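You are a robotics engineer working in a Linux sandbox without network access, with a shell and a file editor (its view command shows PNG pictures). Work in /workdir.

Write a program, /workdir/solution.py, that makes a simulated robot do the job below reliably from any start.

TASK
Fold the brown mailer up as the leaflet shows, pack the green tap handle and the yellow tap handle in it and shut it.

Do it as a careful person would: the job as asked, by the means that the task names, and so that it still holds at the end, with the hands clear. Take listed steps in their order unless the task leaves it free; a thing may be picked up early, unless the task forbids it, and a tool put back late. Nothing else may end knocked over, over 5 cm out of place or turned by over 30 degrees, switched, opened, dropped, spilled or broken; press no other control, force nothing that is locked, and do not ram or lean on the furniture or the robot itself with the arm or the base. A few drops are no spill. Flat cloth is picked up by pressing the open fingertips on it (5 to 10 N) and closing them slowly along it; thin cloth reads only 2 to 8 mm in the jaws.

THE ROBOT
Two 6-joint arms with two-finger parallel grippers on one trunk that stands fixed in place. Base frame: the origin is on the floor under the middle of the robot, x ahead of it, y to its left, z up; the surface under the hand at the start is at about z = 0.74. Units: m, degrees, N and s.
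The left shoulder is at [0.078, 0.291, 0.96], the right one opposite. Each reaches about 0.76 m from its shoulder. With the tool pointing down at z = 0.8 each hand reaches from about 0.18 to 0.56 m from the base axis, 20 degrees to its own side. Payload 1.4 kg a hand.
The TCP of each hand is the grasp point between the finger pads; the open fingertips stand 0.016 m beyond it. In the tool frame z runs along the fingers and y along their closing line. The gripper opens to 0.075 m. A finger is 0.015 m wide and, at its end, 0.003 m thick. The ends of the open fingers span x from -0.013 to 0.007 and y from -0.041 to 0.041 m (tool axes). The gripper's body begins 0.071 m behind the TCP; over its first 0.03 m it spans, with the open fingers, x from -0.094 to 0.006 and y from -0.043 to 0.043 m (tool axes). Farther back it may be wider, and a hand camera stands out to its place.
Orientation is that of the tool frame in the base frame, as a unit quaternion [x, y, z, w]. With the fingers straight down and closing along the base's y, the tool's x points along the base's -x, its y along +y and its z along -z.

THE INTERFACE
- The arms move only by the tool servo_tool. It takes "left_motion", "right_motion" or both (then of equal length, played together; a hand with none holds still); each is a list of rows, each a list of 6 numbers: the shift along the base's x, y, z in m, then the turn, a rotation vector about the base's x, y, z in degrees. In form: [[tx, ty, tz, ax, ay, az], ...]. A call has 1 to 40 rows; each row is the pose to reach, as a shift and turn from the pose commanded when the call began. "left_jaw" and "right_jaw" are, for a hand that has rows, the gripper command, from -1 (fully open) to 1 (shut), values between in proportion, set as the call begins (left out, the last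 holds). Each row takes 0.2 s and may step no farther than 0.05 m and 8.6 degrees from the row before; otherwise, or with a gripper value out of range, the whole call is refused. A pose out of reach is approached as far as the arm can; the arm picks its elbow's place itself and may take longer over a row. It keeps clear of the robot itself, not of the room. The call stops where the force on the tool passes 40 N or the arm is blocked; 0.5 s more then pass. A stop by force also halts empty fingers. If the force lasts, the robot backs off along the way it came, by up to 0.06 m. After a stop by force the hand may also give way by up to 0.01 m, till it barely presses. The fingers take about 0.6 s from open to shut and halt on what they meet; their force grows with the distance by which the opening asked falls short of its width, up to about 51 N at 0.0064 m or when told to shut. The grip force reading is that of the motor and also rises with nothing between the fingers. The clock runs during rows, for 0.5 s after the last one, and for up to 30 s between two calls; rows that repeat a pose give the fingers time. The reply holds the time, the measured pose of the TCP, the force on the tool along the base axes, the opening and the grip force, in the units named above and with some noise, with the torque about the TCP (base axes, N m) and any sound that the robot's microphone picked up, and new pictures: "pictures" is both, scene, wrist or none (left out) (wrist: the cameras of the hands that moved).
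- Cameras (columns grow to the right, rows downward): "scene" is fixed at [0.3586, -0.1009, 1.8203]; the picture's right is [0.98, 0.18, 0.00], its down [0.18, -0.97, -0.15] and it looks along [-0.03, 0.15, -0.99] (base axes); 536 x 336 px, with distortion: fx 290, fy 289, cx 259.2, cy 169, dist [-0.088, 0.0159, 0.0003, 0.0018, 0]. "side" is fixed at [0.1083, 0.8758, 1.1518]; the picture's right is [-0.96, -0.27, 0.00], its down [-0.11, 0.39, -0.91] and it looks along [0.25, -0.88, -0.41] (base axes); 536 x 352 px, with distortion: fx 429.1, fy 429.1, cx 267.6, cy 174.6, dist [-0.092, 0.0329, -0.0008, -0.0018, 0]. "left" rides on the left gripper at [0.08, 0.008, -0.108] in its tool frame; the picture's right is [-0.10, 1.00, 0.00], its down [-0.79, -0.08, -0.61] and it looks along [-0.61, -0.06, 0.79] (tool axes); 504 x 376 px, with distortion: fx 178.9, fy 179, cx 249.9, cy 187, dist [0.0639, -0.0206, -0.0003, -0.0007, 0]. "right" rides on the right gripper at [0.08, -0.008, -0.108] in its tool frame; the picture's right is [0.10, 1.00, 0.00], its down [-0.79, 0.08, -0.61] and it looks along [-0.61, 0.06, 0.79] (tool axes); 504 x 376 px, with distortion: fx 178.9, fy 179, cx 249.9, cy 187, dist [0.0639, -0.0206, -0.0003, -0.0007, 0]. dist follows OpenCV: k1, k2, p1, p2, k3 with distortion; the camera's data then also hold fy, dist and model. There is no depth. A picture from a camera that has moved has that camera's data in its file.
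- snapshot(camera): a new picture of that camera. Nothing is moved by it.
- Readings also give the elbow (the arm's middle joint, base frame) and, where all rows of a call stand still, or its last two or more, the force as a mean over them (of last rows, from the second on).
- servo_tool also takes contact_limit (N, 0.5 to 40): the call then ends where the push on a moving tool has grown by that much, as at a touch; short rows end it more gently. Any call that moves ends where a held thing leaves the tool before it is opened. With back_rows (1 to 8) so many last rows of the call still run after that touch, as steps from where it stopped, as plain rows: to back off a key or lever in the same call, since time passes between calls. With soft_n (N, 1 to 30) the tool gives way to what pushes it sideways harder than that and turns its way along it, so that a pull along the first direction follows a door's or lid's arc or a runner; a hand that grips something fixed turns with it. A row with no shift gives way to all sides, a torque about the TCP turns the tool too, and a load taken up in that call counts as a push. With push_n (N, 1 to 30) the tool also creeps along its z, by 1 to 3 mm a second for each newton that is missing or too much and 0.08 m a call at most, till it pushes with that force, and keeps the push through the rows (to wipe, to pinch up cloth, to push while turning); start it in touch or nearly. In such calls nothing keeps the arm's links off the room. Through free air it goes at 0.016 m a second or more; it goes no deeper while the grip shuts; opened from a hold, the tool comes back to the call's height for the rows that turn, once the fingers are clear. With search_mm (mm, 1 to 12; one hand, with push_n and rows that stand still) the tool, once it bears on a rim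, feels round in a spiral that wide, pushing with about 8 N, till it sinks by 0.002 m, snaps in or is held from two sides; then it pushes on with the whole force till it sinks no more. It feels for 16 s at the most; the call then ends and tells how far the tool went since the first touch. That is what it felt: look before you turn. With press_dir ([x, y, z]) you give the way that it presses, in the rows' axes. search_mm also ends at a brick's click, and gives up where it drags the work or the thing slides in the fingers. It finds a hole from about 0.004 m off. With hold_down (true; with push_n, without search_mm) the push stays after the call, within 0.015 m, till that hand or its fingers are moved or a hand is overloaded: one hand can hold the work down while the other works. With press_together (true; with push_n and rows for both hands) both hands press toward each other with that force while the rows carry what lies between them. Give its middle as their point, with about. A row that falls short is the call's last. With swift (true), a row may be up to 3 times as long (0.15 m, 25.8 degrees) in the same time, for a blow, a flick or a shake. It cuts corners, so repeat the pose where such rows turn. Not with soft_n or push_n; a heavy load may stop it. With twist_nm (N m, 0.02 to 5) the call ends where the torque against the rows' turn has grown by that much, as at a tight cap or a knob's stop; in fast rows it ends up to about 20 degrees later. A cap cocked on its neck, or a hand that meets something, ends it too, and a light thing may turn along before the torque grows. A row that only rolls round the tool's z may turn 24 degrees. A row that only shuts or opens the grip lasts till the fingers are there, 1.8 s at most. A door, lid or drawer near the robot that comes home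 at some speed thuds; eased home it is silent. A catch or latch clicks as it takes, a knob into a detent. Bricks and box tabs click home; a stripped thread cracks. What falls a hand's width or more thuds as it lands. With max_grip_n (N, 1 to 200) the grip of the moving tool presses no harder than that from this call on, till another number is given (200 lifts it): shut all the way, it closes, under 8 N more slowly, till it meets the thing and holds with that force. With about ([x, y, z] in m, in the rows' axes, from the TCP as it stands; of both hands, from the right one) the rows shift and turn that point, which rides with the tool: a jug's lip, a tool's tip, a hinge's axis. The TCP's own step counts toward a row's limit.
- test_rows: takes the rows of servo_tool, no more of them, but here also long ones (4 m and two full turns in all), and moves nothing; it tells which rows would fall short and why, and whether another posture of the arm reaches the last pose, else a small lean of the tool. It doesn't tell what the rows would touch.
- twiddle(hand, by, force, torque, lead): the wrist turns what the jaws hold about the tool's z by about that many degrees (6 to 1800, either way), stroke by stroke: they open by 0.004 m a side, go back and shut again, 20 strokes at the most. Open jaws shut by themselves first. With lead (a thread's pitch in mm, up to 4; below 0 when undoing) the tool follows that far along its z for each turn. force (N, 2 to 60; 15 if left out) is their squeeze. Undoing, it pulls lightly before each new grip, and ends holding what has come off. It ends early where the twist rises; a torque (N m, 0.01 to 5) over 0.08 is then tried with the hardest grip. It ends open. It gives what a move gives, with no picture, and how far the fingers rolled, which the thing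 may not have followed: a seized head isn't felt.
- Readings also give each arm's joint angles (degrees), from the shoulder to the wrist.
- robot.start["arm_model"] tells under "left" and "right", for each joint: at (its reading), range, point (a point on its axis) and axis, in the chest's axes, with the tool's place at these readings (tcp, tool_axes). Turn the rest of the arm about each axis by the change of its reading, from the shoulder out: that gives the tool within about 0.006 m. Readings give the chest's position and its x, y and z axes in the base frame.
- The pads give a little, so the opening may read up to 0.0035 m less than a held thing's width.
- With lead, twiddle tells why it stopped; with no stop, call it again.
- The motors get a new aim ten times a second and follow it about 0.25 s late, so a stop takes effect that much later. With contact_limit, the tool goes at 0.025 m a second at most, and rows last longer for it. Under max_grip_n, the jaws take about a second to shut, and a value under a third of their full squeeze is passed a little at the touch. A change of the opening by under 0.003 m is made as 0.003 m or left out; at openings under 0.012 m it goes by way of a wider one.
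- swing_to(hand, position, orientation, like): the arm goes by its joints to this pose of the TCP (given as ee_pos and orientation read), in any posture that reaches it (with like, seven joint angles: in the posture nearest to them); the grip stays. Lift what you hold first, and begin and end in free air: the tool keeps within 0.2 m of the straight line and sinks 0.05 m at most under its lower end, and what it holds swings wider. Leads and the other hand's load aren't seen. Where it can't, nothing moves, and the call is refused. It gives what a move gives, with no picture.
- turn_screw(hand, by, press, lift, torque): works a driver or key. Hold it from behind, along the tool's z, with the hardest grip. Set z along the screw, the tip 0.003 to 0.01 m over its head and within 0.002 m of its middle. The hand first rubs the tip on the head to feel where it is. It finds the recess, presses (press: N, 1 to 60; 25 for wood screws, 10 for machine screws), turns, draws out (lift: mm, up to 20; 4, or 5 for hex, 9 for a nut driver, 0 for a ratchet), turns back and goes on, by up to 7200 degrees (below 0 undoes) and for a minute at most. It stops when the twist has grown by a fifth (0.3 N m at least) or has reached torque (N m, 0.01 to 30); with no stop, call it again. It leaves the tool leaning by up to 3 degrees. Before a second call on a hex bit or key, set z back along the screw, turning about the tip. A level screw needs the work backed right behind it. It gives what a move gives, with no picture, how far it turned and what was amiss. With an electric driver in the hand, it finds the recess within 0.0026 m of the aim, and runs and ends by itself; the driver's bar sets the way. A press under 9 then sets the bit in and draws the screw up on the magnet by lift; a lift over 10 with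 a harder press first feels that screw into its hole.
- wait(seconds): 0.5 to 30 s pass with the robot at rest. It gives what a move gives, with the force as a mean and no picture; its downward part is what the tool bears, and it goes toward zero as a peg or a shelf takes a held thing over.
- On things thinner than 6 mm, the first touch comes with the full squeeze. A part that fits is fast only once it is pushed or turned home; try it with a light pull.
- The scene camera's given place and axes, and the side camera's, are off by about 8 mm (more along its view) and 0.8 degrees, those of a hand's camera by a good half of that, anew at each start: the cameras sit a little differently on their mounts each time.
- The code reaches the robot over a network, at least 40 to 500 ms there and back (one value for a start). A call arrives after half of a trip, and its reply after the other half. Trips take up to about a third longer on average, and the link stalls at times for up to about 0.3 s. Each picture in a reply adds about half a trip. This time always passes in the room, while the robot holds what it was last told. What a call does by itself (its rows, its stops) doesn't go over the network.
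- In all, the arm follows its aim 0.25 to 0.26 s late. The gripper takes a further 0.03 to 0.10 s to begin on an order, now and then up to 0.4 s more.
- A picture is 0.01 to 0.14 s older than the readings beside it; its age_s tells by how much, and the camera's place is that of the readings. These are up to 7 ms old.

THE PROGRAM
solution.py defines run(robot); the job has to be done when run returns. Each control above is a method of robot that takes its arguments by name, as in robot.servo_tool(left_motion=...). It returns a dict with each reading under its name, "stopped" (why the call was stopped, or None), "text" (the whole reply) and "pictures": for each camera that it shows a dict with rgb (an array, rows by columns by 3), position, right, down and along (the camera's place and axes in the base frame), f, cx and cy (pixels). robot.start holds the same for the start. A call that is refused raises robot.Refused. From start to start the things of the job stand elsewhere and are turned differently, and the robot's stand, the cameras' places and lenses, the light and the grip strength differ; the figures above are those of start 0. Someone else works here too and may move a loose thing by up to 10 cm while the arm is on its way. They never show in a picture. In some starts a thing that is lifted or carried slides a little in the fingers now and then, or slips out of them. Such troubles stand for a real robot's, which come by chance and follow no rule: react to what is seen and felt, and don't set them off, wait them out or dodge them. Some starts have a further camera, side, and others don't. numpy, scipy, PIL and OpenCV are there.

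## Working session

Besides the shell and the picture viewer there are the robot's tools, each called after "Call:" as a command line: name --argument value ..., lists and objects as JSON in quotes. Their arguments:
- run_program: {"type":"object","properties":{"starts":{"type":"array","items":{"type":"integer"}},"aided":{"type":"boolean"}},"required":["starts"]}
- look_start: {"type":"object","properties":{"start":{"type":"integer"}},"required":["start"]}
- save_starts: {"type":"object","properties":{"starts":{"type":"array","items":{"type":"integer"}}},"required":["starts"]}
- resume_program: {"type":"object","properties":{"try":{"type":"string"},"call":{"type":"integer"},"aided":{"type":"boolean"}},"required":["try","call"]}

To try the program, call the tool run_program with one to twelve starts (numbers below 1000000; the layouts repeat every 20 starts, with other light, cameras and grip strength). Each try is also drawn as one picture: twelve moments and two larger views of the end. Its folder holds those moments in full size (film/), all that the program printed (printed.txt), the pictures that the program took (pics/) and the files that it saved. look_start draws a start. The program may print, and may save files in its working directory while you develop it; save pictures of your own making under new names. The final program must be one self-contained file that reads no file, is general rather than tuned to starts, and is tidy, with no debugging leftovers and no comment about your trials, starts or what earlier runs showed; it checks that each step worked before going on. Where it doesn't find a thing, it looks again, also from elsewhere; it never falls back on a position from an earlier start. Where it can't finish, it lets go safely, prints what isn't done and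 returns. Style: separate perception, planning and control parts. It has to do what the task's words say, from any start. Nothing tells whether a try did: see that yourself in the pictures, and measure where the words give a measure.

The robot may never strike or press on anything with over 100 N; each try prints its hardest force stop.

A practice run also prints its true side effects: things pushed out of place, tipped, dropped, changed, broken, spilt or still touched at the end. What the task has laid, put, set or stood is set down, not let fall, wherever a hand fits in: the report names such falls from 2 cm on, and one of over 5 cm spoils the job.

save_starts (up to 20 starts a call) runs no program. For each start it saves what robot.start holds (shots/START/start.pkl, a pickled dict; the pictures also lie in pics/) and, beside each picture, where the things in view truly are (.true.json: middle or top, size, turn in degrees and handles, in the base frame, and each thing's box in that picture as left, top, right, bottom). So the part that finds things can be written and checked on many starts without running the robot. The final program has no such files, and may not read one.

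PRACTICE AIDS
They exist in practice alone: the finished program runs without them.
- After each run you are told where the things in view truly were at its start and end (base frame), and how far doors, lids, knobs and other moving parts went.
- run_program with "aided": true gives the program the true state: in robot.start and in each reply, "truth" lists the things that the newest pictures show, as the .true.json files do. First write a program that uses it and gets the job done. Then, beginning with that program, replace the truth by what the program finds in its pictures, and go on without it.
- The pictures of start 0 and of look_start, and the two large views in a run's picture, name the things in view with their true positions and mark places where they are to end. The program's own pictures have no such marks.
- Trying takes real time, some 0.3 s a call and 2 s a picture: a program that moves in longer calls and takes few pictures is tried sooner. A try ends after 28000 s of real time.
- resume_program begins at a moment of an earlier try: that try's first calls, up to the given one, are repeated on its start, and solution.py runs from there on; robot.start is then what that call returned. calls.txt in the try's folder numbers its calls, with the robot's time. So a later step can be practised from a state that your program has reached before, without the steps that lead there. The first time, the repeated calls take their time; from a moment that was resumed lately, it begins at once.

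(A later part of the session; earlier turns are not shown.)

Call:
resume_program --try "063_start2" --call 90 --aided true

```text
start 2: the program ran to its end; ended at 283 s after 76 calls; force stops 0; side effects: handle box front is still touched; handle box right dust is still touched; picture: runs/066_start2/film.png
truly, at the start (base frame, m): brown mailer middle [0.292, 0.077, 0.741], turned -116.0 degrees; green tap handle middle [0.539, 0.387, 0.749], turned -50.0 degrees; brown mailer inside top [0.295, 0.075, 0.743], turned -116.0 degrees; yellow tap handle middle [0.473, -0.218, 0.749], turned -41.0 degrees; brown mailer left inner wall middle [0.378, 0.258, 0.741], turned to -0.0 degrees (shut 90.0, open 0.0); brown mailer right inner wall middle [0.205, -0.104, 0.741], turned to -0.0 degrees (shut 90.0, open 0.0); brown mailer left front ear middle [0.272, 0.222, 0.741], turned to -0.0 degrees (shut 90.0, open 0.0); brown mailer left wall top middle [0.364, 0.228, 0.741], turned to -0.0 degrees (shut 90.0, open 0.0); brown mailer right lid wing middle [0.389, -0.096, 0.741], turned to 0.0 degrees (shut 90.0, open 0.0); brown mailer right wall top middle [0.219, -0.074, 0.741], turned to -0.0 degrees (shut 90.0, open 0.0); brown mailer right back ear middle [0.311, -0.068, 0.741], turned to 0.0 degrees (shut 90.0, open 0.0); brown mailer left outer wall middle [0.35, 0.198, 0.741], turned to -0.0 degrees (shut 90.0, open 0.0)
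truly, at the end (base frame, m): brown mailer middle [0.299, 0.0, 0.742], turned -93.0 degrees; green tap handle middle [0.396, 0.411, 0.749], turned -1.0 degrees; brown mailer inside top [0.303, 0.0, 0.743], turned -93.0 degrees; yellow tap handle middle [0.389, -0.416, 0.749], turned -1.0 degrees; brown mailer right lid wing middle [0.456, -0.117, 0.756], turned to 40.0 degrees (shut 90.0, open 0.0); brown mailer front wall middle [0.218, 0.004, 0.741], turned to 0.2 degrees (shut 90.0, open 0.0); brown mailer right back ear middle [0.373, -0.126, 0.742], turned to 0.1 degrees (shut 90.0, open 0.0); brown mailer left front ear middle [0.225, 0.127, 0.742], turned to 0.2 degrees (shut 90.0, open 0.0); brown mailer lid middle [0.462, -0.008, 0.742], turned to -0.2 degrees (shut 90.0, open 0.0); brown mailer right front ear middle [0.213, -0.118, 0.741], turned to -0.0 degrees (shut 90.0, open 0.0); brown mailer left outer wall middle [0.306, 0.134, 0.742], turned to 0.2 degrees (shut 90.0, open 0.0); brown mailer tuck flap middle [0.538, -0.012, 0.742], turned to 0.2 degrees (shut 90.0, open 0.0); brown mailer back wall middle [0.381, -0.004, 0.742], turned to -0.0 degrees (shut 90.0, open 0.0); brown mailer left wall top middle [0.308, 0.168, 0.742], turned to 0.4 degrees (shut 90.0, open 0.0); brown mailer right outer wall middle [0.292, -0.134, 0.742], turned to 0.0 degrees (shut 90.0, open 0.0); brown mailer right wall top middle [0.291, -0.167, 0.742], turned to 0.3 degrees (shut 90.0, open 0.0)
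truly, parts that move: brown mailer left inner wall turns from 90 (shut) to 0 (open) degrees: -0 at the start, -0 to -0 on the way, -0 at the end; brown mailer right inner wall turns from 90 (shut) to 0 (open) degrees: -0 at the start, -0 to -0 on the way, -0 at the end; brown mailer left front ear turns from 90 (shut) to 0 (open) degrees: -0 at the start, -0 to 0.2 on the way, 0.2 at the end; brown mailer left wall top turns from 90 (shut) to 0 (open) degrees: -0 at the start, -0 to 0.5 on the way, 0.4 at the end; brown mailer right lid wing turns from 90 (shut) to 0 (open) degrees: 0 at the start, 0 to 52.1 on the way, 40 at the end; brown mailer right wall top turns from 90 (shut) to 0 (open) degrees: -0 at the start, -0 to 0.4 on the way, 0.3 at the end; brown mailer right back ear turns from 90 (shut) to 0 (open) degrees: 0 at the start, 0 to 0.1 on the way, 0.1 at the end; brown mailer left outer wall turns from 90 (shut) to 0 (open) degrees: -0 at the start, -0.1 to 0.2 on the way, 0.2 at the end
== 3 square the blank up call 90 t 0
8 slide c110 [305.7, 5.2, -2.7] d[0, 5, -3] 
9 slide c123 [306.8, 2.3, -1.7] d[1, 2, -2] 
== 4 crease the front and back walls call 124 t 207
10 crease_walls c134 [306.8, 2.3, -1.7] d[0, 0, 0] 
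11 crease_walls c147 [306.8, 2.3, -1.7] d[0, 0, 0] Rw=23
  pinch a wing 2.2
12 crease_walls c160 [306.8, 2.3, -1.7] d[0, 0, 0] Rw=40
TROUBLE a move ended early: out of reach ['crease_walls:1643', 'hold:1466', 'go:1398', 'move:1311', 'play:1351']
```

```bash
cd /workdir; ls; wc -l src/*.py dev/*.py; cat mk.sh
```

```text
dev
mk.sh
pics
runs
shots
solution.py
src
start0
tab.py
v
   211 src/10_geometry.py
   133 src/20_kinematics.py
   213 src/30_perception.py
    88 src/32_finding.py
    62 src/35_calibration.py
    64 src/40_planning.py
    91 src/45_routes.py
   306 src/47_moves.py
   210 src/50_control.py
   102 src/55_bench.py
   393 src/58_job.py
    18 dev/a1.py
    31 dev/a2.py
    19 dev/a3.py
    14 dev/a4.py
    29 dev/a5.py
    10 dev/a6.py
    17 dev/a7.py
    20 dev/a8.py
    14 dev/a9.py
    57 dev/aid.py
  1905 dev/all.py
     4 dev/base.py
    19 dev/d1.py
    13 dev/d10.py
     6 dev/d11.py
    19 dev/d2.py
    13 dev/d3.py
     9 dev/d4.py
     8 dev/d5.py
    12 dev/d6.py
    19 dev/d7.py
    13 dev/d8.py
     8 dev/d9.py
    78 dev/design.py
    51 dev/dry.py
    15 dev/e1.py
    34 dev/e10.py
    24 dev/e11.py
    32 dev/e12.py
    34 dev/e13.py
    23 dev/e14.py
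    33 dev/e15.py
    35 dev/e16.py
    27 dev/e17.py
     8 dev/e18.py
    10 dev/e19.py
    25 dev/e2.py
     3 dev/e20.py
    15 dev/e21.py
    26 dev/e22.py
     5 dev/e23.py
    10 dev/e24.py
     7 dev/e25.py
     5 dev/e26.py
     5 dev/e27.py
    10 dev/e3.py
    29 dev/e4.py
    13 dev/e5.py
    38 dev/e6.py
    27 dev/e7.py
    13 dev/e8.py
    38 dev/e9.py
     9 dev/ed.py
    41 dev/fit0.py
    24 dev/grid.py
    25 dev/kin0.py
    14 dev/l.py
   217 dev/lab.py
    32 dev/lib.py
    62 dev/lib0.py
    76 dev/lid.py
    24 dev/p1.py
    55 dev/rect.py
    18 dev/sheet.py
    11 dev/top.py
    13 dev/top2.py
  5444 total
#!/bin/bash
# mk.sh "python settings" : the dev build
cd /workdir; cat src/[1-5]*.py dev/lib.py dev/aid.py > solution.py; echo "$1" >> solution.py; python3 -c "import ast;ast.parse(open('solution.py').read())"
```

```bash
cd /workdir; cat src/10_geometry.py src/20_kinematics.py
```

```text
import re
from functools import lru_cache

import cv2
import numpy as np
from scipy.ndimage import gaussian_filter1d, map_coordinates
from scipy.optimize import least_squares
from scipy.sparse.csgraph import dijkstra
from scipy.spatial import cKDTree


class Trouble(Exception):
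    """A step cannot be done or did not work."""


class Unreachable(Trouble):
    """An arm cannot get to a pose."""


# ======================================================================================
# Geometry: lengths in mm, angles in degrees, poses as 4 x 4 matrices
# ======================================================================================

HANDS = ("left", "right")
SIDE = {"left": 1, "right": -1}
OTHER = {"left": "right", "right": "left"}
TABLE_Z = 740.0


def sin(angle):
    return np.sin(np.radians(angle))


def cos(angle):
    return np.cos(np.radians(angle))


def wrap(angle):
    return (angle + 180.0) % 360.0 - 180.0


def unit(v):
    v = np.asarray(v, float)
    return v / (np.linalg.norm(v, axis=-1, keepdims=True) + 1e-12)


def rotation(vector):
    """Rotation matrix of a rotation vector."""
    return cv2.Rodrigues(np.radians(np.asarray(vector, float)))[0]


def rotation_vector(matrix):
    m = matrix[:3, :3]
    v = np.array([m[2, 1] - m[1, 2], m[0, 2] - m[2, 0], m[1, 0] - m[0, 1]]) / 2
    s, c = np.linalg.norm(v), (np.trace(m) - 1) / 2
    if c < -0.99:
        return np.degrees(cv2.Rodrigues(np.ascontiguousarray(m))[0].ravel())
    return np.degrees(v * (np.arctan2(s, c) / s if s > 1e-9 else 1.0))


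def pose(matrix=None, position=(0, 0, 0)):
    t = np.eye(4)
    if matrix is not None:
        t[:3, :3] = matrix
    t[:3, 3] = position
    return t


def planar(x, y, yaw, z=TABLE_Z):
    return pose(rotation([0, 0, yaw]), (x, y, z))


def yaw_of(t):
    return np.degrees(np.arctan2(t[1, 0], t[0, 0]))


def place_of(t):
    return np.array([t[0, 3], t[1, 3], yaw_of(t)])


def turn_about(point, vector):
    r = rotation(vector)
    return pose(r, point - r @ point)


def inverse(t):
    return pose(t[:3, :3].T, -t[:3, :3].T @ t[:3, 3])


def carry(t, points):
    return np.asarray(points, float) @ t[:3, :3].T + t[:3, 3]


def axes(z, x):
    """Tool axes with the fingers along z and the flat side of the fingers toward x."""
    z = unit(z)
    x = unit(np.asarray(x, float) - z * np.dot(x, z))
    return np.stack([x, np.cross(z, x), z], axis=1)


# ======================================================================================
# The mailer. Its frame: origin on the table under the middle of the floor panel,
# x toward the lid, y along the long side, z up.
# ======================================================================================

CARD = 3.0
FRONT_X, BACK_X, LID_X, TUCK_X, BLANK_END = -51.5, 51.5, 112.6, 212.2, 266.5
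EAR_Y, WING_Y, OUTER_Y, TOP_Y, INNER_Y, RIM_Y = 99.9, 91.9, 103.3, 164.3, 171.1, 230.0
FRONT_EDGE = -113.0
CUT, FOLD = True, False


def mailer_panels():
    """name: (parent, point on the crease, axis of the crease, outline), parents first."""
    def whole(half, closing):
        back = [(x, -y, half[i - 1][2] if i else closing) for i, (x, y, _) in enumerate(half)]
        return half + back[::-1]

    panels = {
        "floor": (None, None, None, whole([(FRONT_X, OUTER_Y, FOLD), (BACK_X, OUTER_Y, FOLD)], FOLD)),
        "front": ("floor", (FRONT_X, 0), (0, 1), whole(
            [(-102.5, 2, CUT), (-104, 5.5, CUT), (-107.5, 9.3, CUT), (FRONT_EDGE, 11, CUT),
             (FRONT_EDGE, EAR_Y, FOLD), (FRONT_X, EAR_Y, FOLD)], CUT)),
        "back": ("floor", (BACK_X, 0), (0, -1), whole([(BACK_X, EAR_Y, FOLD), (LID_X, EAR_Y, FOLD)], FOLD)),
        "lid": ("back", (LID_X, 0), (0, -1), whole([(LID_X, WING_Y, FOLD), (TUCK_X, WING_Y, FOLD)], FOLD)),
        "tuck": ("lid", (TUCK_X, 0), (0, -1), whole(
            [(TUCK_X, 88.5, CUT), (248, 88.5, CUT), (256, 85, CUT), (263, 78, CUT), (BLANK_END, 68, CUT)], FOLD)),
    }
    sided = {
        "front ear": ("front", EAR_Y, [(-111.5, EAR_Y, CUT), (-111, 123, CUT), (-96, 146, CUT), (-58, 146, CUT),
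                                       (-55, 143, CUT), (-55, EAR_Y, FOLD)]),
        "back ear": ("back", EAR_Y, [(55, EAR_Y, CUT), (55, 143, CUT), (58, 146, CUT), (95, 146, CUT),
                                     (109.5, 124, CUT), (110.5, EAR_Y, FOLD)]),
        "wing": ("lid", WING_Y, [(115, WING_Y, CUT), (116, 101, CUT), (120, 112, CUT), (127, 122, CUT),
                                 (137, 131, CUT), (147, 138, CUT), (157, 144, CUT), (187, 144, CUT),
                                 (205.5, WING_Y, FOLD)]),
        "outer": ("floor", OUTER_Y, [(-52.5, OUTER_Y, CUT), (-52.5, TOP_Y, FOLD), (52.5, TOP_Y, CUT),
                                     (52.5, OUTER_Y, FOLD)]),
        "top": ("outer", TOP_Y, [(-48.5, TOP_Y, CUT), (-48.3, INNER_Y, FOLD), (48.3, INNER_Y, CUT),
                                 (48.5, TOP_Y, FOLD)]),
        "inner": ("top", INNER_Y, [(-48.3, INNER_Y, CUT), (-46, RIM_Y, CUT), (-10, RIM_Y, CUT), (-9, 233.5, CUT),
                                   (9, 233.5, CUT), (10, RIM_Y, CUT), (46, RIM_Y, CUT), (48.3, INNER_Y, FOLD)]),
    }
    for hand, s in SIDE.items():
        for name, (parent, y, outline) in sided.items():
            parent = parent if parent in panels else f"{hand} {parent}"
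            panels[f"{hand} {name}"] = (parent, (0, s * y), (s, 0), [(u, s * v, cut) for u, v, cut in outline])
    return panels


PANELS = mailer_panels()


def panel_poses(folds):
    """Where each panel is in the mailer's frame, as a move from its place in the flat blank."""
    poses = {}
    for name, (parent, point, axis, _) in PANELS.items():
        if parent is None:
            poses[name] = np.eye(4)
        else:
            poses[name] = poses[parent] @ turn_about(np.array([*point, CARD / 2]),
                                                     np.array([*axis, 0.0]) * folds.get(name, 0.0))
    return poses


def fill(corners, spacing):
    """Points all over a polygon, and along its sides."""
    corners = np.array([c[:2] for c in corners], np.float32)
    grid = np.stack(np.meshgrid(*map(np.arange, corners.min(axis=0), corners.max(axis=0), [spacing] * 2)), axis=-1)
    points = [p for p in grid.reshape(-1, 2) if cv2.pointPolygonTest(corners, tuple(map(float, p)), False) > 0]
    for a, b in zip(corners, np.roll(corners, -1, axis=0)):
        points += list(np.linspace(a, b, int(np.linalg.norm(b - a) / spacing) + 1, endpoint=False))
    return np.array(points)


def at_height(points, z):
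    return np.c_[points, np.full(len(points), z)]


def lattice(xs, ys):
    return np.stack(np.meshgrid(xs, ys), axis=-1).reshape(-1, 2)


PANEL_POINTS = {name: at_height(fill(panel[3], 5.0), CARD / 2) for name, panel in PANELS.items()}


def mailer_points(folds):
    return np.vstack([carry(t, PANEL_POINTS[name]) for name, t in panel_poses(folds).items()])


# ======================================================================================
# A tap handle. Its frame: origin on the table under its middle, x toward the paddle's end.
# The leaflet. Its frame: origin at the middle of its foot, x the way that it leans.
# ======================================================================================

HANDLES = {"green": "left", "yellow": "right"}
HANDLE_TOP, HANDLE_WIDTH = 18.0, 35.0
HANDLE_PROFILE = np.array([(-75, 8), (-61, 8), (-60, 9.5), (-29, 9.8), (-1, 17), (68, 19), (75, 14)])
HANDLE_OUTLINE = np.vstack([HANDLE_PROFILE, HANDLE_PROFILE[::-1] * [1, -1]])
HANDLE_POINTS = np.vstack([at_height(fill(HANDLE_OUTLINE, 8.0), z) for z in (0, HANDLE_TOP)])
LEAFLET_WIDTH, LEAFLET_LENGTH, LEAFLET_LEAN = 420.0, 297.0, 25.0


def on_leaflet(points):
    """Points given by their way up the leaflet and across it."""
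    return np.c_[points[:, 0] * sin(LEAFLET_LEAN), points[:, 1], points[:, 0] * cos(LEAFLET_LEAN)]


LEAFLET_POINTS = on_leaflet(lattice(np.linspace(0, LEAFLET_LENGTH, 31), np.linspace(-0.5, 0.5, 43) * LEAFLET_WIDTH))


# ======================================================================================
# Kinematics
# ======================================================================================

JOINTS = [0, 1, 3, 4, 5, 6]
TIP_Z = 16.0
JAW_SPAN = 75.0


class Chain:
    """An arm's kinematics, from the model that the robot gives of itself."""

    def __init__(self, model, chest):
        self.rest = np.array(model["at"])[JOINTS]
        self.limits = np.array(model["range"])[JOINTS]
        self.points = carry(chest, np.array(model["point"])[JOINTS] * 1000)
        self.axes = unit(np.array(model["axis"])[JOINTS]) @ chest[:3, :3].T
        x, _, z = model["tool_axes"]
        self.tool = chest @ pose(axes(z, x), np.array(model["tcp"]) * 1000)

    def joints(self, q):
        """The tool's pose, and a point on each joint's axis and that axis."""
        r, t = np.eye(3), np.zeros(3)
        points, directions = np.empty((6, 3)), np.empty((6, 3))
        for i in range(6):
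            points[i], directions[i] = r @ self.points[i] + t, r @ self.axes[i]
            r = r @ rotation(self.axes[i] * (q[i] - self.rest[i]))
            t = points[i] - r @ self.points[i]
        return pose(r, t) @ self.tool, points, directions

    def forward(self, q):
        return self.joints(q)[0]

    def jacobian(self, q, point=(0, 0, 0)):
        """Shift (mm) of a point of the tool and turn (radians) for a radian of each joint."""
        tool, points, directions = self.joints(q)
        return tool, np.vstack([np.cross(directions, carry(tool, point) - points).T, directions.T])

    def weight(self, q):
        """Roughly the torque (N mm) that the arm's weight puts on each joint."""
        tool, points, directions = self.joints(q)
        middles = np.array([(points[1] + points[2]) / 2, (points[2] + points[3]) / 2, points[4],
                            carry(tool, (-30, 0, -100))])
        borne = np.arange(6)[:, None] <= [1, 2, 3, 5]
        return (np.cross(directions[:, None], middles - points[:, None])[..., 2] * borne) @ [-13.7, -9.8, -4.9, -7.8]

    def solve(self, target, seed):
        """Joint angles near the seed that give this pose, or None."""
        q = np.array(seed, float)
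        weight = np.array([1, 1, 1, 200, 200, 200.0])
        for _ in range(40):
            tool, jacobian = self.jacobian(q)
            error = weight * np.r_[target[:3, 3] - tool[:3, 3],
                                   np.radians(rotation_vector(target[:3, :3] @ tool[:3, :3].T))]
            if np.abs(error).max() < 0.01:
                return q
            a = jacobian * weight[:, None]
            step = np.degrees(np.linalg.solve(a.T @ a + np.eye(6), a.T @ error))
            q += step * min(1.0, 20.0 / np.abs(step).max())
        return None

    def posture(self, target, seed):
        """Joint angles within the limits that give this pose, or None."""
        for start in (seed, self.rest, seed * [0, 1, 1, 0, 1, 0]):
            q = self.solve(target, start)
            if q is not None and self.margin(wrap(q)) > 2:
                return wrap(q)
        return None

    def margin(self, q):
        """Degrees that are left to the nearest joint limit."""
        return min((q - self.limits[:, 0]).min(), (self.limits[:, 1] - q).min())


def box_points(low, high, spacing=10.0):
    """Points on the faces of a box."""
    ticks = [np.linspace(a, b, max(2, int(round((b - a) / spacing)) + 1)) for a, b in zip(low, high)]
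    grid = np.stack(np.meshgrid(*ticks), axis=-1).reshape(-1, 3)
    return grid[((grid == low) | (grid == high)).any(axis=1)]


def finger_points(opening):
    """Points on the finger on the tool's +y side, in the tool's frame."""
    profile = np.array([(16, -4, 2.3), (0, -19, 4.9), (-10, -29, 6.8), (-30, -50, 14), (-40, -68, 18.5),
                        (-50, -94, 23), (-58, -94, 24)])
    points = []
    for z in np.r_[np.arange(16, -10, -3.0), np.arange(-10, -59, -6.0)]:
        heel, thick = (np.interp(-z, -profile[:, 0], profile[:, k]) for k in (1, 2))
        for x in np.linspace(heel, 7, int((7 - heel) / (3 if z > -10 else 7)) + 2):
            points += [(x, opening / 2 + t, z) for t in (0, thick)]
    return np.array(points)


@lru_cache
def hand_parts(opening):
    """Points on each of the gripper's parts, in the tool's frame: fingers, body, motors, camera."""
    angles, heights = lattice(np.arange(0, 360, 20), np.arange(-190, -85, 10)).T
    finger = finger_points(opening)
    return [finger, finger * [1, -1, 1], box_points((-94, -43, -88), (6, 43, -58)),
            np.c_[-44 + 30 * cos(angles), 30 * sin(angles), heights],
            box_points((-10, -12, -122), (70, 12, -106)), box_points((68, -20, -122), (94, 20, -95))]


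def hand_cloud(opening):
    return np.vstack(hand_parts(round(opening)))


def link_balls(chain, q):
    """Middles and radii of balls that cover the arm's links and wrist motors."""
    _, points, directions = chain.joints(q)
    middles = [*np.linspace(points[1], points[2], 8), *np.linspace(points[2], points[3], 10),
               points[3] + 15 * directions[3], points[3] - 15 * directions[3],
               *(points[4] + reach * directions[4] for reach in (-40, -15, 10, 32))]
    return np.array(middles), np.array([45.0] * 8 + [40.0] * 12 + [38.0] * 4)


BALL = unit(box_points((-1, -1, -1), (1, 1, 1), 0.4))


def arm_parts(chain, q, opening):
    """Points on each of an arm's parts, in the base frame."""
    middles, radii = link_balls(chain, q)
    balls = middles[:, None] + radii[:, None, None] * BALL
    return ([carry(chain.forward(q), part) for part in hand_parts(round(opening))]
            + [link.reshape(-1, 3) for link in np.split(balls, [8, 20])])


def trunk_distance(points):
    """Distance from the space that the robot keeps free before its trunk."""
    beyond = np.stack([points[:, 0] - 165.0, points[:, 2] - 915.0, np.abs(points[:, 1]) - 450.0], axis=1)
    return np.linalg.norm(np.maximum(beyond, 0), axis=1) + np.minimum(beyond.max(axis=1), 0)
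```

```bash
cd /workdir; cat src/47_moves.py
```

```text
# Moves at the mailer are planned in its frame for the left hand, and mirrored for the right one.
MIRROR = {"left": np.eye(4), "right": np.diag([1.0, -1.0, 1.0, 1.0])}
BOX = {"back": 89.0, "front": 89.0, **{f"{hand} {name}": angle for hand in HANDS for name, angle in (
    ("outer", 90.0), ("top", 86.0), ("inner", 94.0), ("front ear", 90.0), ("back ear", 90.0))}}


def leaning(out, back=0.0, spin=0.0):
    """Axes of a tool that points down, is spun (90 puts its camera outboard) and leans outward and to the lid."""
    return rotation([-out, back, 0]) @ rotation([0, 0, -spin]) @ DOWN


def touching(lean, point, direction=-UP, force=0.0, clear=0.0):
    """The step at which shut fingers push on a surface at this point, or stand clear of it."""
    matrix, direction = leaning(*lean), unit(direction)
    lead = np.abs(direction @ matrix[:, :2]) @ [5.5, 2.3] + clear
    return Step(placed(matrix, point - direction * lead), direction * force)


def pushing(panel, folds, spot, lean, force=0.0, clear=0.0):
    """The step at which shut fingers push on a panel's outer face, at a spot of the flat blank."""
    t = panel_poses(folds)[panel]
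    return touching(lean, carry(t, [*spot, 0]), t[:3, 2], force, clear)


def aside(hand):
    """A pose in the base frame in which a hand is out of the way."""
    return placed(leaning(0, 0, 20 * SIDE[hand]), (280, 520 * SIDE[hand], TABLE_Z + 220))


def searching(hand):
    """Poses in the base frame from which a hand's camera sees its side of the table."""
    return [placed(leaning(0, -25), (x, y * SIDE[hand], TABLE_Z + 230)) for x, y in ((400, 420), (400, 180), (290, 300))]


LOOKOUT = placed(leaning(25), (30, 170, 175))
# Looks at the flat blank: the lean, then the place of the fingertips.
CALIBRATION_LOOKS = [placed(leaning(*look[:3]), look[3:]) for look in (
    (25, 0, 0, 30, 170, 175), (0, -25, -20, 60, 130, 110), (5, -10, 0, 30, 190, 75), (45, -10, 0, 50, 170, 75),
    (35, 20, 30, 70, 90, 90), (0, -5, 50, 40, 30, 100), (30, -30, 85, 0, 60, 85), (10, 0, 100, 60, 90, 120),
    (40, 0, 90, 20, 40, 100), (35, 0, -50, 40, 100, 120))]

# Ways to hold the mailer down: the lean, the spot, the force and the opening.
HOLDS = {"lid": ((40, 0, 90), (160, 15), 20, JAW_SPAN), "front wall": ((35, 0, 90), (-84, 10), 18, 0),
         "floor's front": ((30, -20, 90), (-32, -10), 18, 0), "floor's back": ((25, -5, 90), (24, 20), 18, 0),
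         "floor's side": ((35, 0, 90), (0, 55), 18, 0)}


# Pairs of spots far apart on the flat blank. The first pair stays flat when the back wall is raised.
SLIDE_SPOTS = np.array([[(8, 150), (8, -150)], [(200, 0), (-85, 0)], [(160, 115), (-80, -120)],
                        [(160, -115), (-80, 120)]], float)


def sliding(place, goal):
    """Steps in the base frame for both hands, which press on the card and slide it toward a goal; where it ends."""
    start, change = place_of(place), place_of(goal) - place_of(place)
    change[2] = np.clip(wrap(change[2]), -40, 40)
    shares = np.linspace(0, 1, int((np.linalg.norm(change[:2]) + 2.5 * abs(change[2])) / 7) + 3)
    tracks = np.array([[carry(planar(*(start + share * change)), at_height(spots, CARD)) for share in shares]
                       for spots in SLIDE_SPOTS])
    across = unit(tracks[:, :, 0] - tracks[:, :, 1])[..., 1].mean(axis=1)
    best = np.abs(across).argmax()
    paths = {}
    for hand, side in SIDE.items():
        points = tracks[best, :, 0 if side * across[best] > 0 else 1]
        lean = (20 * side, -np.clip((points[:, 0].max() - 340) / 7, 0, 32), 70 * side)
        paths[hand] = [Step(touching(lean, point).pose, 3 * way / max(np.linalg.norm(way), 1.5) - 9 * UP)
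                       for point, way in zip(points, np.gradient(points, axis=0))]
    return paths, planar(*(start + change))


class Flap:
    """A flat flap that a fingertip flicks up by its edge, so that the fingers can then scoop it up."""

    def __init__(self, edge, flick_x, flick_lean, scoop_x, scoop_lean, scoop_opening, scoop_height, scoop_depth):
        self.edge, self.flick_x, self.flick_lean = edge, flick_x, flick_lean
        self.scoop_x, self.scoop_lean, self.opening = scoop_x, scoop_lean, scoop_opening
        self.height, self.depth = scoop_height, scoop_depth

    def nail(self, beyond, z, push=(0, 0, 0)):
        """The open hand with its outboard fingertip so far beyond the edge."""
        return Step(placed(leaning(*self.flick_lean), (self.flick_x, self.edge + beyond, z), JAW_SPAN / 2, 5), push)

    def shovel(self, beyond, z):
        """The leaning hand with its lower fingertip so far beyond the edge."""
        return placed(leaning(*self.scoop_lean), (self.scoop_x, self.edge + beyond, z), self.opening / 2)


class Wing(Flap):
    def __init__(self):
        super().__init__(144.0, 169, (7, -18), 169, (50, 0), 30, 3, 10)
        self.grasp = placed(leaning(50), (self.scoop_x, WING_Y + 28 * cos(40), CARD / 2 + 28 * sin(40)))

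    def flick(self, z):
        length = self.edge - WING_Y
        arc = [self.nail((length - 3) * cos(a) - length, z + length * sin(a), (0, 0.12 * a - 12, 0))
               for a in range(4, 41, 4)]
        return [self.nail(-4, z, (0, -2, -2)), self.nail(-3, z, (0, -12, -3))], arc


class SideFlap(Flap):
    """The outer wall, its top and the inner wall of one side."""

    def __init__(self):
        super().__init__(RIM_Y, -26, (7, -8), -8, (50, -12), 36, 5, 18)
        self.grasp = self.held(4, 38)

    def flick(self, z):
        arc = [self.nail(59 * cos(a) - 61, z + 59 * sin(a), (0, -force * cos(0.7 * a), -force * sin(0.7 * a)))
               for a, force in between([(3, 8), (15, 8), (60, 5), (88, 5)], 4)]
        return [self.nail(-4, z, (0, -2, -2)), self.nail(-3, z, (0, -6, -3))], arc

    def held(self, outer, top):
        """The fingers pinch the inner wall."""
        t = panel_poses({"left outer": outer, "left top": top})["left inner"]
        return placed(leaning(min(90 - outer - top, 50), -12), carry(t, (self.scoop_x, INNER_Y + 34, CARD / 2)))

    def raising(self):
        return ([self.held(*key) for key in between([(8, 37), (50, 30), (92, 8)], 6)]
                + [self.held(*key) for key in between([(86, 10), (50, 25)], 6)])

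    def behind(self, outer, force=0.0, clear=0.0):
        """Shut fingers push on the outer wall."""
        return pushing("left outer", {"left outer": outer}, (self.scoop_x, OUTER_Y + 52), (56, -12, 0), force, clear)

    def rolling(self):
        """Openings and steps with which the inboard finger rolls the inner wall over, while the other one
        keeps the outer wall up."""
        for rolled, outer, reach, lean, opening, force in (
                (28, 90, 8, 56, 26, 1), (36, 90, 25, 54, 44, 1.5), (50, 91, 42, 50, 60, 2), (58, 92, 43, 42, 60, 2.5),
                (72, 91, 42, 32, 57, 2.5), (90, 90, 42, 18, 54, 2.5), (103, 90, 42, 10, 51, 3),
                (116, 90, 42, 5, 48, 3), (128, 90, 42, 2, 43, 3), (140, 90, 42, 0, 38, 3)):
            top = min(0.77 * rolled, 90)
            t = panel_poses({"left outer": outer, "left top": top, "left inner": rolled - top})["left inner"]
            yield opening, Step(placed(leaning(lean, -12), carry(t, (self.scoop_x, INNER_Y + reach, -1.2)),
                                       -opening / 2 - 1.15), t[:3, 2] * force)
        for opening, z in ((28, 24), (19, 22)):
            yield opening, Step(self.astride(opening, z))

    def astride(self, opening, z):
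        return placed(leaning(0, -12), (self.scoop_x, 105 - opening / 2, z))


WING, SIDE_FLAP = Wing(), SideFlap()


def swinging(grasp, crease, angles, force=0.0):
    """Steps with which a hand that holds the wing swings all beyond the front or the back crease up."""
    return [Step(turn_about(np.array([crease, 0, CARD / 2]), (0, -a, 0)) @ grasp,
                 np.array([-sin(a), 0, cos(a)]) * force * min(a / 15, 1)) for a in angles]


def wall_steps(wall, keys, spacing=5):
    """Steps that push on a wall. A key: angle, way up the wall, y, lean (three numbers), force, clearance."""
    x, way = (BACK_X, 1) if wall == "back" else (FRONT_X, -1)
    return [pushing(wall, {wall: k[0]}, (x + way * k[1], k[2]), k[3:6], *k[6:]) for k in between(keys, spacing)]


def back_wall_moves(angle):
    """Under the raised lid, up with it, down along its back to the wall, over with that, and back."""
    under = (angle, 178, 72, 66, -18, 16, 0, 10)
    return (wall_steps("back", [(angle, 178, 175, 62, -18, 16, 0, 10), under]),
            wall_steps("back", [under, (40, 178, 72, 66, -12, 12, 0.3, 8), (70, 178, 72, 62, 0, 12, 1.4, 4),
                                (110, 178, 74, 42, 22, 32, 1.4, 0)]),
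            wall_steps("back", [(110, r, 89 - r / 12, 40, 26, 33, 250 / r, 0) for r in (150, 120, 95, 75, 57)]),
            wall_steps("back", [(110, 57, 84, 40, 26, 33, 4.5, 0), (120, 57, 84, 37, 26, 35, 7, 0),
                                (156, 56, 84, 30, 30, 35, 10, 0)], 4),
            wall_steps("back", [(146, 54, 84, 34, 30, 35, 5, 0), (125, 52, 84, 56, 24, 30, 2, 0),
                                (100, 52, 84, 72, 12, 20, 0, 0)], 4))


def front_wall_moves(angle):
    """To behind the front wall, up and over with it, and back."""
    keys = [(angle, 52, 62, 22, -34, 80, 0, 12), (60, 50, 62, 18, -38, 82, 3.5, 3), (90, 50, 62, 22, -34, 82, 5, 0),
            (156, 50, 76, 35, -20, 88, 5.5, 0)]
    return (wall_steps("front", [(angle, 70, 62, 22, -34, 80, 0, 14)])[0],
            wall_steps("front", keys[:1] + [key for key in keys[1:] if key[0] > angle + 10]),
            wall_steps("front", [(156, 50, 76, 35, -20, 88, 2, 0), (110, 50, 72, 28, -28, 85, 1, 0),
                                 (68, 50, 66, 22, -34, 82, 0, 0)]))


# Keys for folding an ear in: its angle, the lean (three numbers), the force.
EAR_KEYS = {"back": [(-25, 42, 5, 85, 0), (0, 42, 5, 85, 0.5), (45, 45, -5, 75, 1.6), (90, 45, -18, 70, 1.7),
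                     (125, 35, -30, 80, 1.7), (170, 28, -28, 95, 2)],
            "front": [(-25, 35, -25, 85, 0), (0, 35, -25, 85, 0.5), (45, 42, -15, 100, 1.6), (90, 42, 0, 100, 1.7),
                      (125, 38, 15, 88, 1.7), (170, 30, 22, 82, 2)]}


def ear_moves(wall, angle):
    """Round with the ear of a wall that stands at this angle, and back."""
    ear, keys = f"left {wall} ear", EAR_KEYS[wall]
    spot = (BACK_X + 22 if wall == "back" else FRONT_X - 22, EAR_Y + 30)
    return ([pushing(ear, {wall: angle, ear: k[0]}, spot, k[1:4], k[4]) for k in between(keys, 8)],
            [pushing(ear, {wall: angle, ear: k[0]}, spot, k[1:4])
             for k in between(keys[:2:-1] + [(65, *keys[3][1:])], 8)])


def on_ears(z, force=0.0):
    """The heels of the fingers lie on the top edges of the two ears on the hand's own side."""
    return Step(placed(leaning(44, 0, -90), (0, EAR_Y, z), along=-17) @ pose(None, (0, 0, 14)), -force * UP)


WALL_GRIP = placed(leaning(50, 0, 90), (FRONT_X, 50, 46))


def lid_panels(lid, tuck=0.0):
    return panel_poses({**BOX, "lid": lid, "tuck": tuck})


def on_tuck(lid, tuck, lag=0.0, x=246, clear=-CARD / 2, opening=0.0):
    """The hand at the tuck flap's side edge: it pinches it or, when open, has the rear finger behind it."""
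    t = lid_panels(lid, tuck)["tuck"]
    matrix = rotation([0, -lag, 0]) @ t[:3, :3] @ axes((-cos(62), -sin(62), 0), (-sin(62), cos(62), 0))
    return placed(matrix, carry(t, (x, 62, -clear)), opening / 2 * np.sign(matrix[0, 1]))


def tuck_moves(lid):
    """To behind the tuck flap, up with the lid, and round with the flap and back."""
    hooks = [(lid, 8 - lid, 14)] + [key for key in ((-30, 36, 0), (-10, 12, 0), (0, 4, 0)) if key[0] > lid]
    return ([on_tuck(angle, 0, lag, 240, clear, 50) for angle, lag, clear in hooks], on_tuck(-5, 0, 4),
            [on_tuck(*key) for key in ((-12, 20), (-20, 45), (-28, 70), (-34, 95), (-38, 112), (-25, 88), (-10, 70),
                                       (10, 52), (28, 38), (15, 44), (2, 50))])


WING_OPENING = 54.0
WING_AXES = axes((-cos(54), -sin(54), 0), (sin(54), -cos(54), 0))


def behind_wing(lid, wing, force=0.0, clear=0.0):
    """The rear finger of the open hand pushes on a wing of the upright lid."""
    t, normal = lid_panels(lid)["lid"], np.array([0, -sin(wing), cos(wing)])
    point = np.array([154, WING_Y + 40 * cos(wing), CARD / 2 + 40 * sin(wing) + 2.2 * force * cos(wing)])
    return Step(t @ placed(WING_AXES, point - normal * (4 + clear) - UP * (WING_OPENING / 2 + 1.2)),
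                t[:3, :3] @ normal * force)


def round_wing(lid, depth):
    """The fingers stand on both sides of the lid and the folded wing."""
    return lid_panels(lid)["lid"] @ placed(WING_AXES, (154, WING_Y - 32, depth))


def backstop(force=0.0, clear=0.0):
    return pushing("back", BOX, (BACK_X + 42, 28), (46, 20, 25), force, clear)


SHUT_OPENING = 46.0
TUCK_MOMENT = 170.0
# Keys for leading the tuck flap in: the lid's angle, the flap's, the hand's lean and the moment on the lid.
SHUT_KEYS = [(14, 112, -8, 90), (24, 122, -10, 90), (35, 122, -15, 90), (45, 122, -22, 90), (54, 120, -30, 90),
             (60, 116, -35, 90), (66, 110, -40, 90)]


def steering(lid, tuck, lean, lid_moment=0.0, share=1.0, clear=0.0):
    """The front fingertip is on the tuck flap, with the force that holds both creases at these angles."""
    panels, matrix = lid_panels(lid, tuck), leaning(18, lean, 90)
    point = carry(panels["tuck"], (TUCK_X + 34, -12, -clear - 1))
    levers = [point - carry(panels[name], (x, -12, CARD / 2)) for name, x in (("tuck", TUCK_X), ("lid", LID_X))]
    forward, upward = share * np.linalg.solve([(-z, x) for x, _, z in levers], [TUCK_MOMENT, lid_moment])
    return Step(placed(matrix, point, (SHUT_OPENING / 2 + 1.2) * np.sign(-matrix[0, 1])), (forward, 0, upward))


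def on_lid(lid, lean, force):
    """The rear fingertip presses the lid down."""
    matrix, point = leaning(18, lean, 90), carry(lid_panels(lid)["lid"], (LID_X + 72, -12, -1))
    return Step(placed(matrix, point, (SHUT_OPENING / 2 + 1.2) * np.sign(matrix[0, 1])), -force * UP)


HOVER = 78 * UP
CARRY_HEIGHT = 14.0


def handle_grasps():
    """Poses of the tool in a handle's frame, the upright ones first. The fingers' heels stay off the handle."""
    return [placed(rotation([roll, 0, 0]) @ rotation([0, 0, flip]) @ rotation([0, pitch, 0]) @ DOWN, (12, 0, 5))
            for pitch in (0, -12, 12, -24, -36, -48) for roll in (0, 8, -8)[:1 if pitch > -20 else 3]
            for flip in (0, 180)]


def berths(hand):
    """Ways to end with a handle beside the room that the folding needs."""
    return [[planar(400, 415 * SIDE[hand], yaw, TABLE_Z + z) for z in (CARRY_HEIGHT, 0)] for yaw in (0, 180)]


def packings(hand, box):
    """Ways to end with a handle in the box: from beside it, up, over the side wall and down along a long wall."""
    x, tilt = (22, 9) if hand == "left" else (-16, -7)
    ways = []
    for yaw in (90, -90):
        inside = pose(rotation([0, -tilt, 0]), (x, 0, CARD + 2)) @ planar(0, 0, yaw, 0)
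        ways.append([box @ place for place in (planar(-10, 225 * SIDE[hand], yaw, CARRY_HEIGHT),
                                               planar(-10, 225 * SIDE[hand], yaw, 82),
                                               shifted(inside, inside[:3, :3] @ HOVER), inside)])
    return ways


def carrying(place, goal):
    """Ways for a handle from its place to a goal: lifted a little and turned one way round or the other."""
    start, change = place_of(place), place_of(goal[0]) - place_of(place)
    for turn in (wrap(change[2]), wrap(change[2]) - 360 * np.sign(wrap(change[2]))):
        yield [planar(*(start + share * np.r_[change[:2], turn]), TABLE_Z + CARRY_HEIGHT)
               for share in np.linspace(0, 1, 12, endpoint=False)] + goal


def turning(way):
    return np.abs(wrap(np.diff([yaw_of(stop) for stop in way]))).sum()
```

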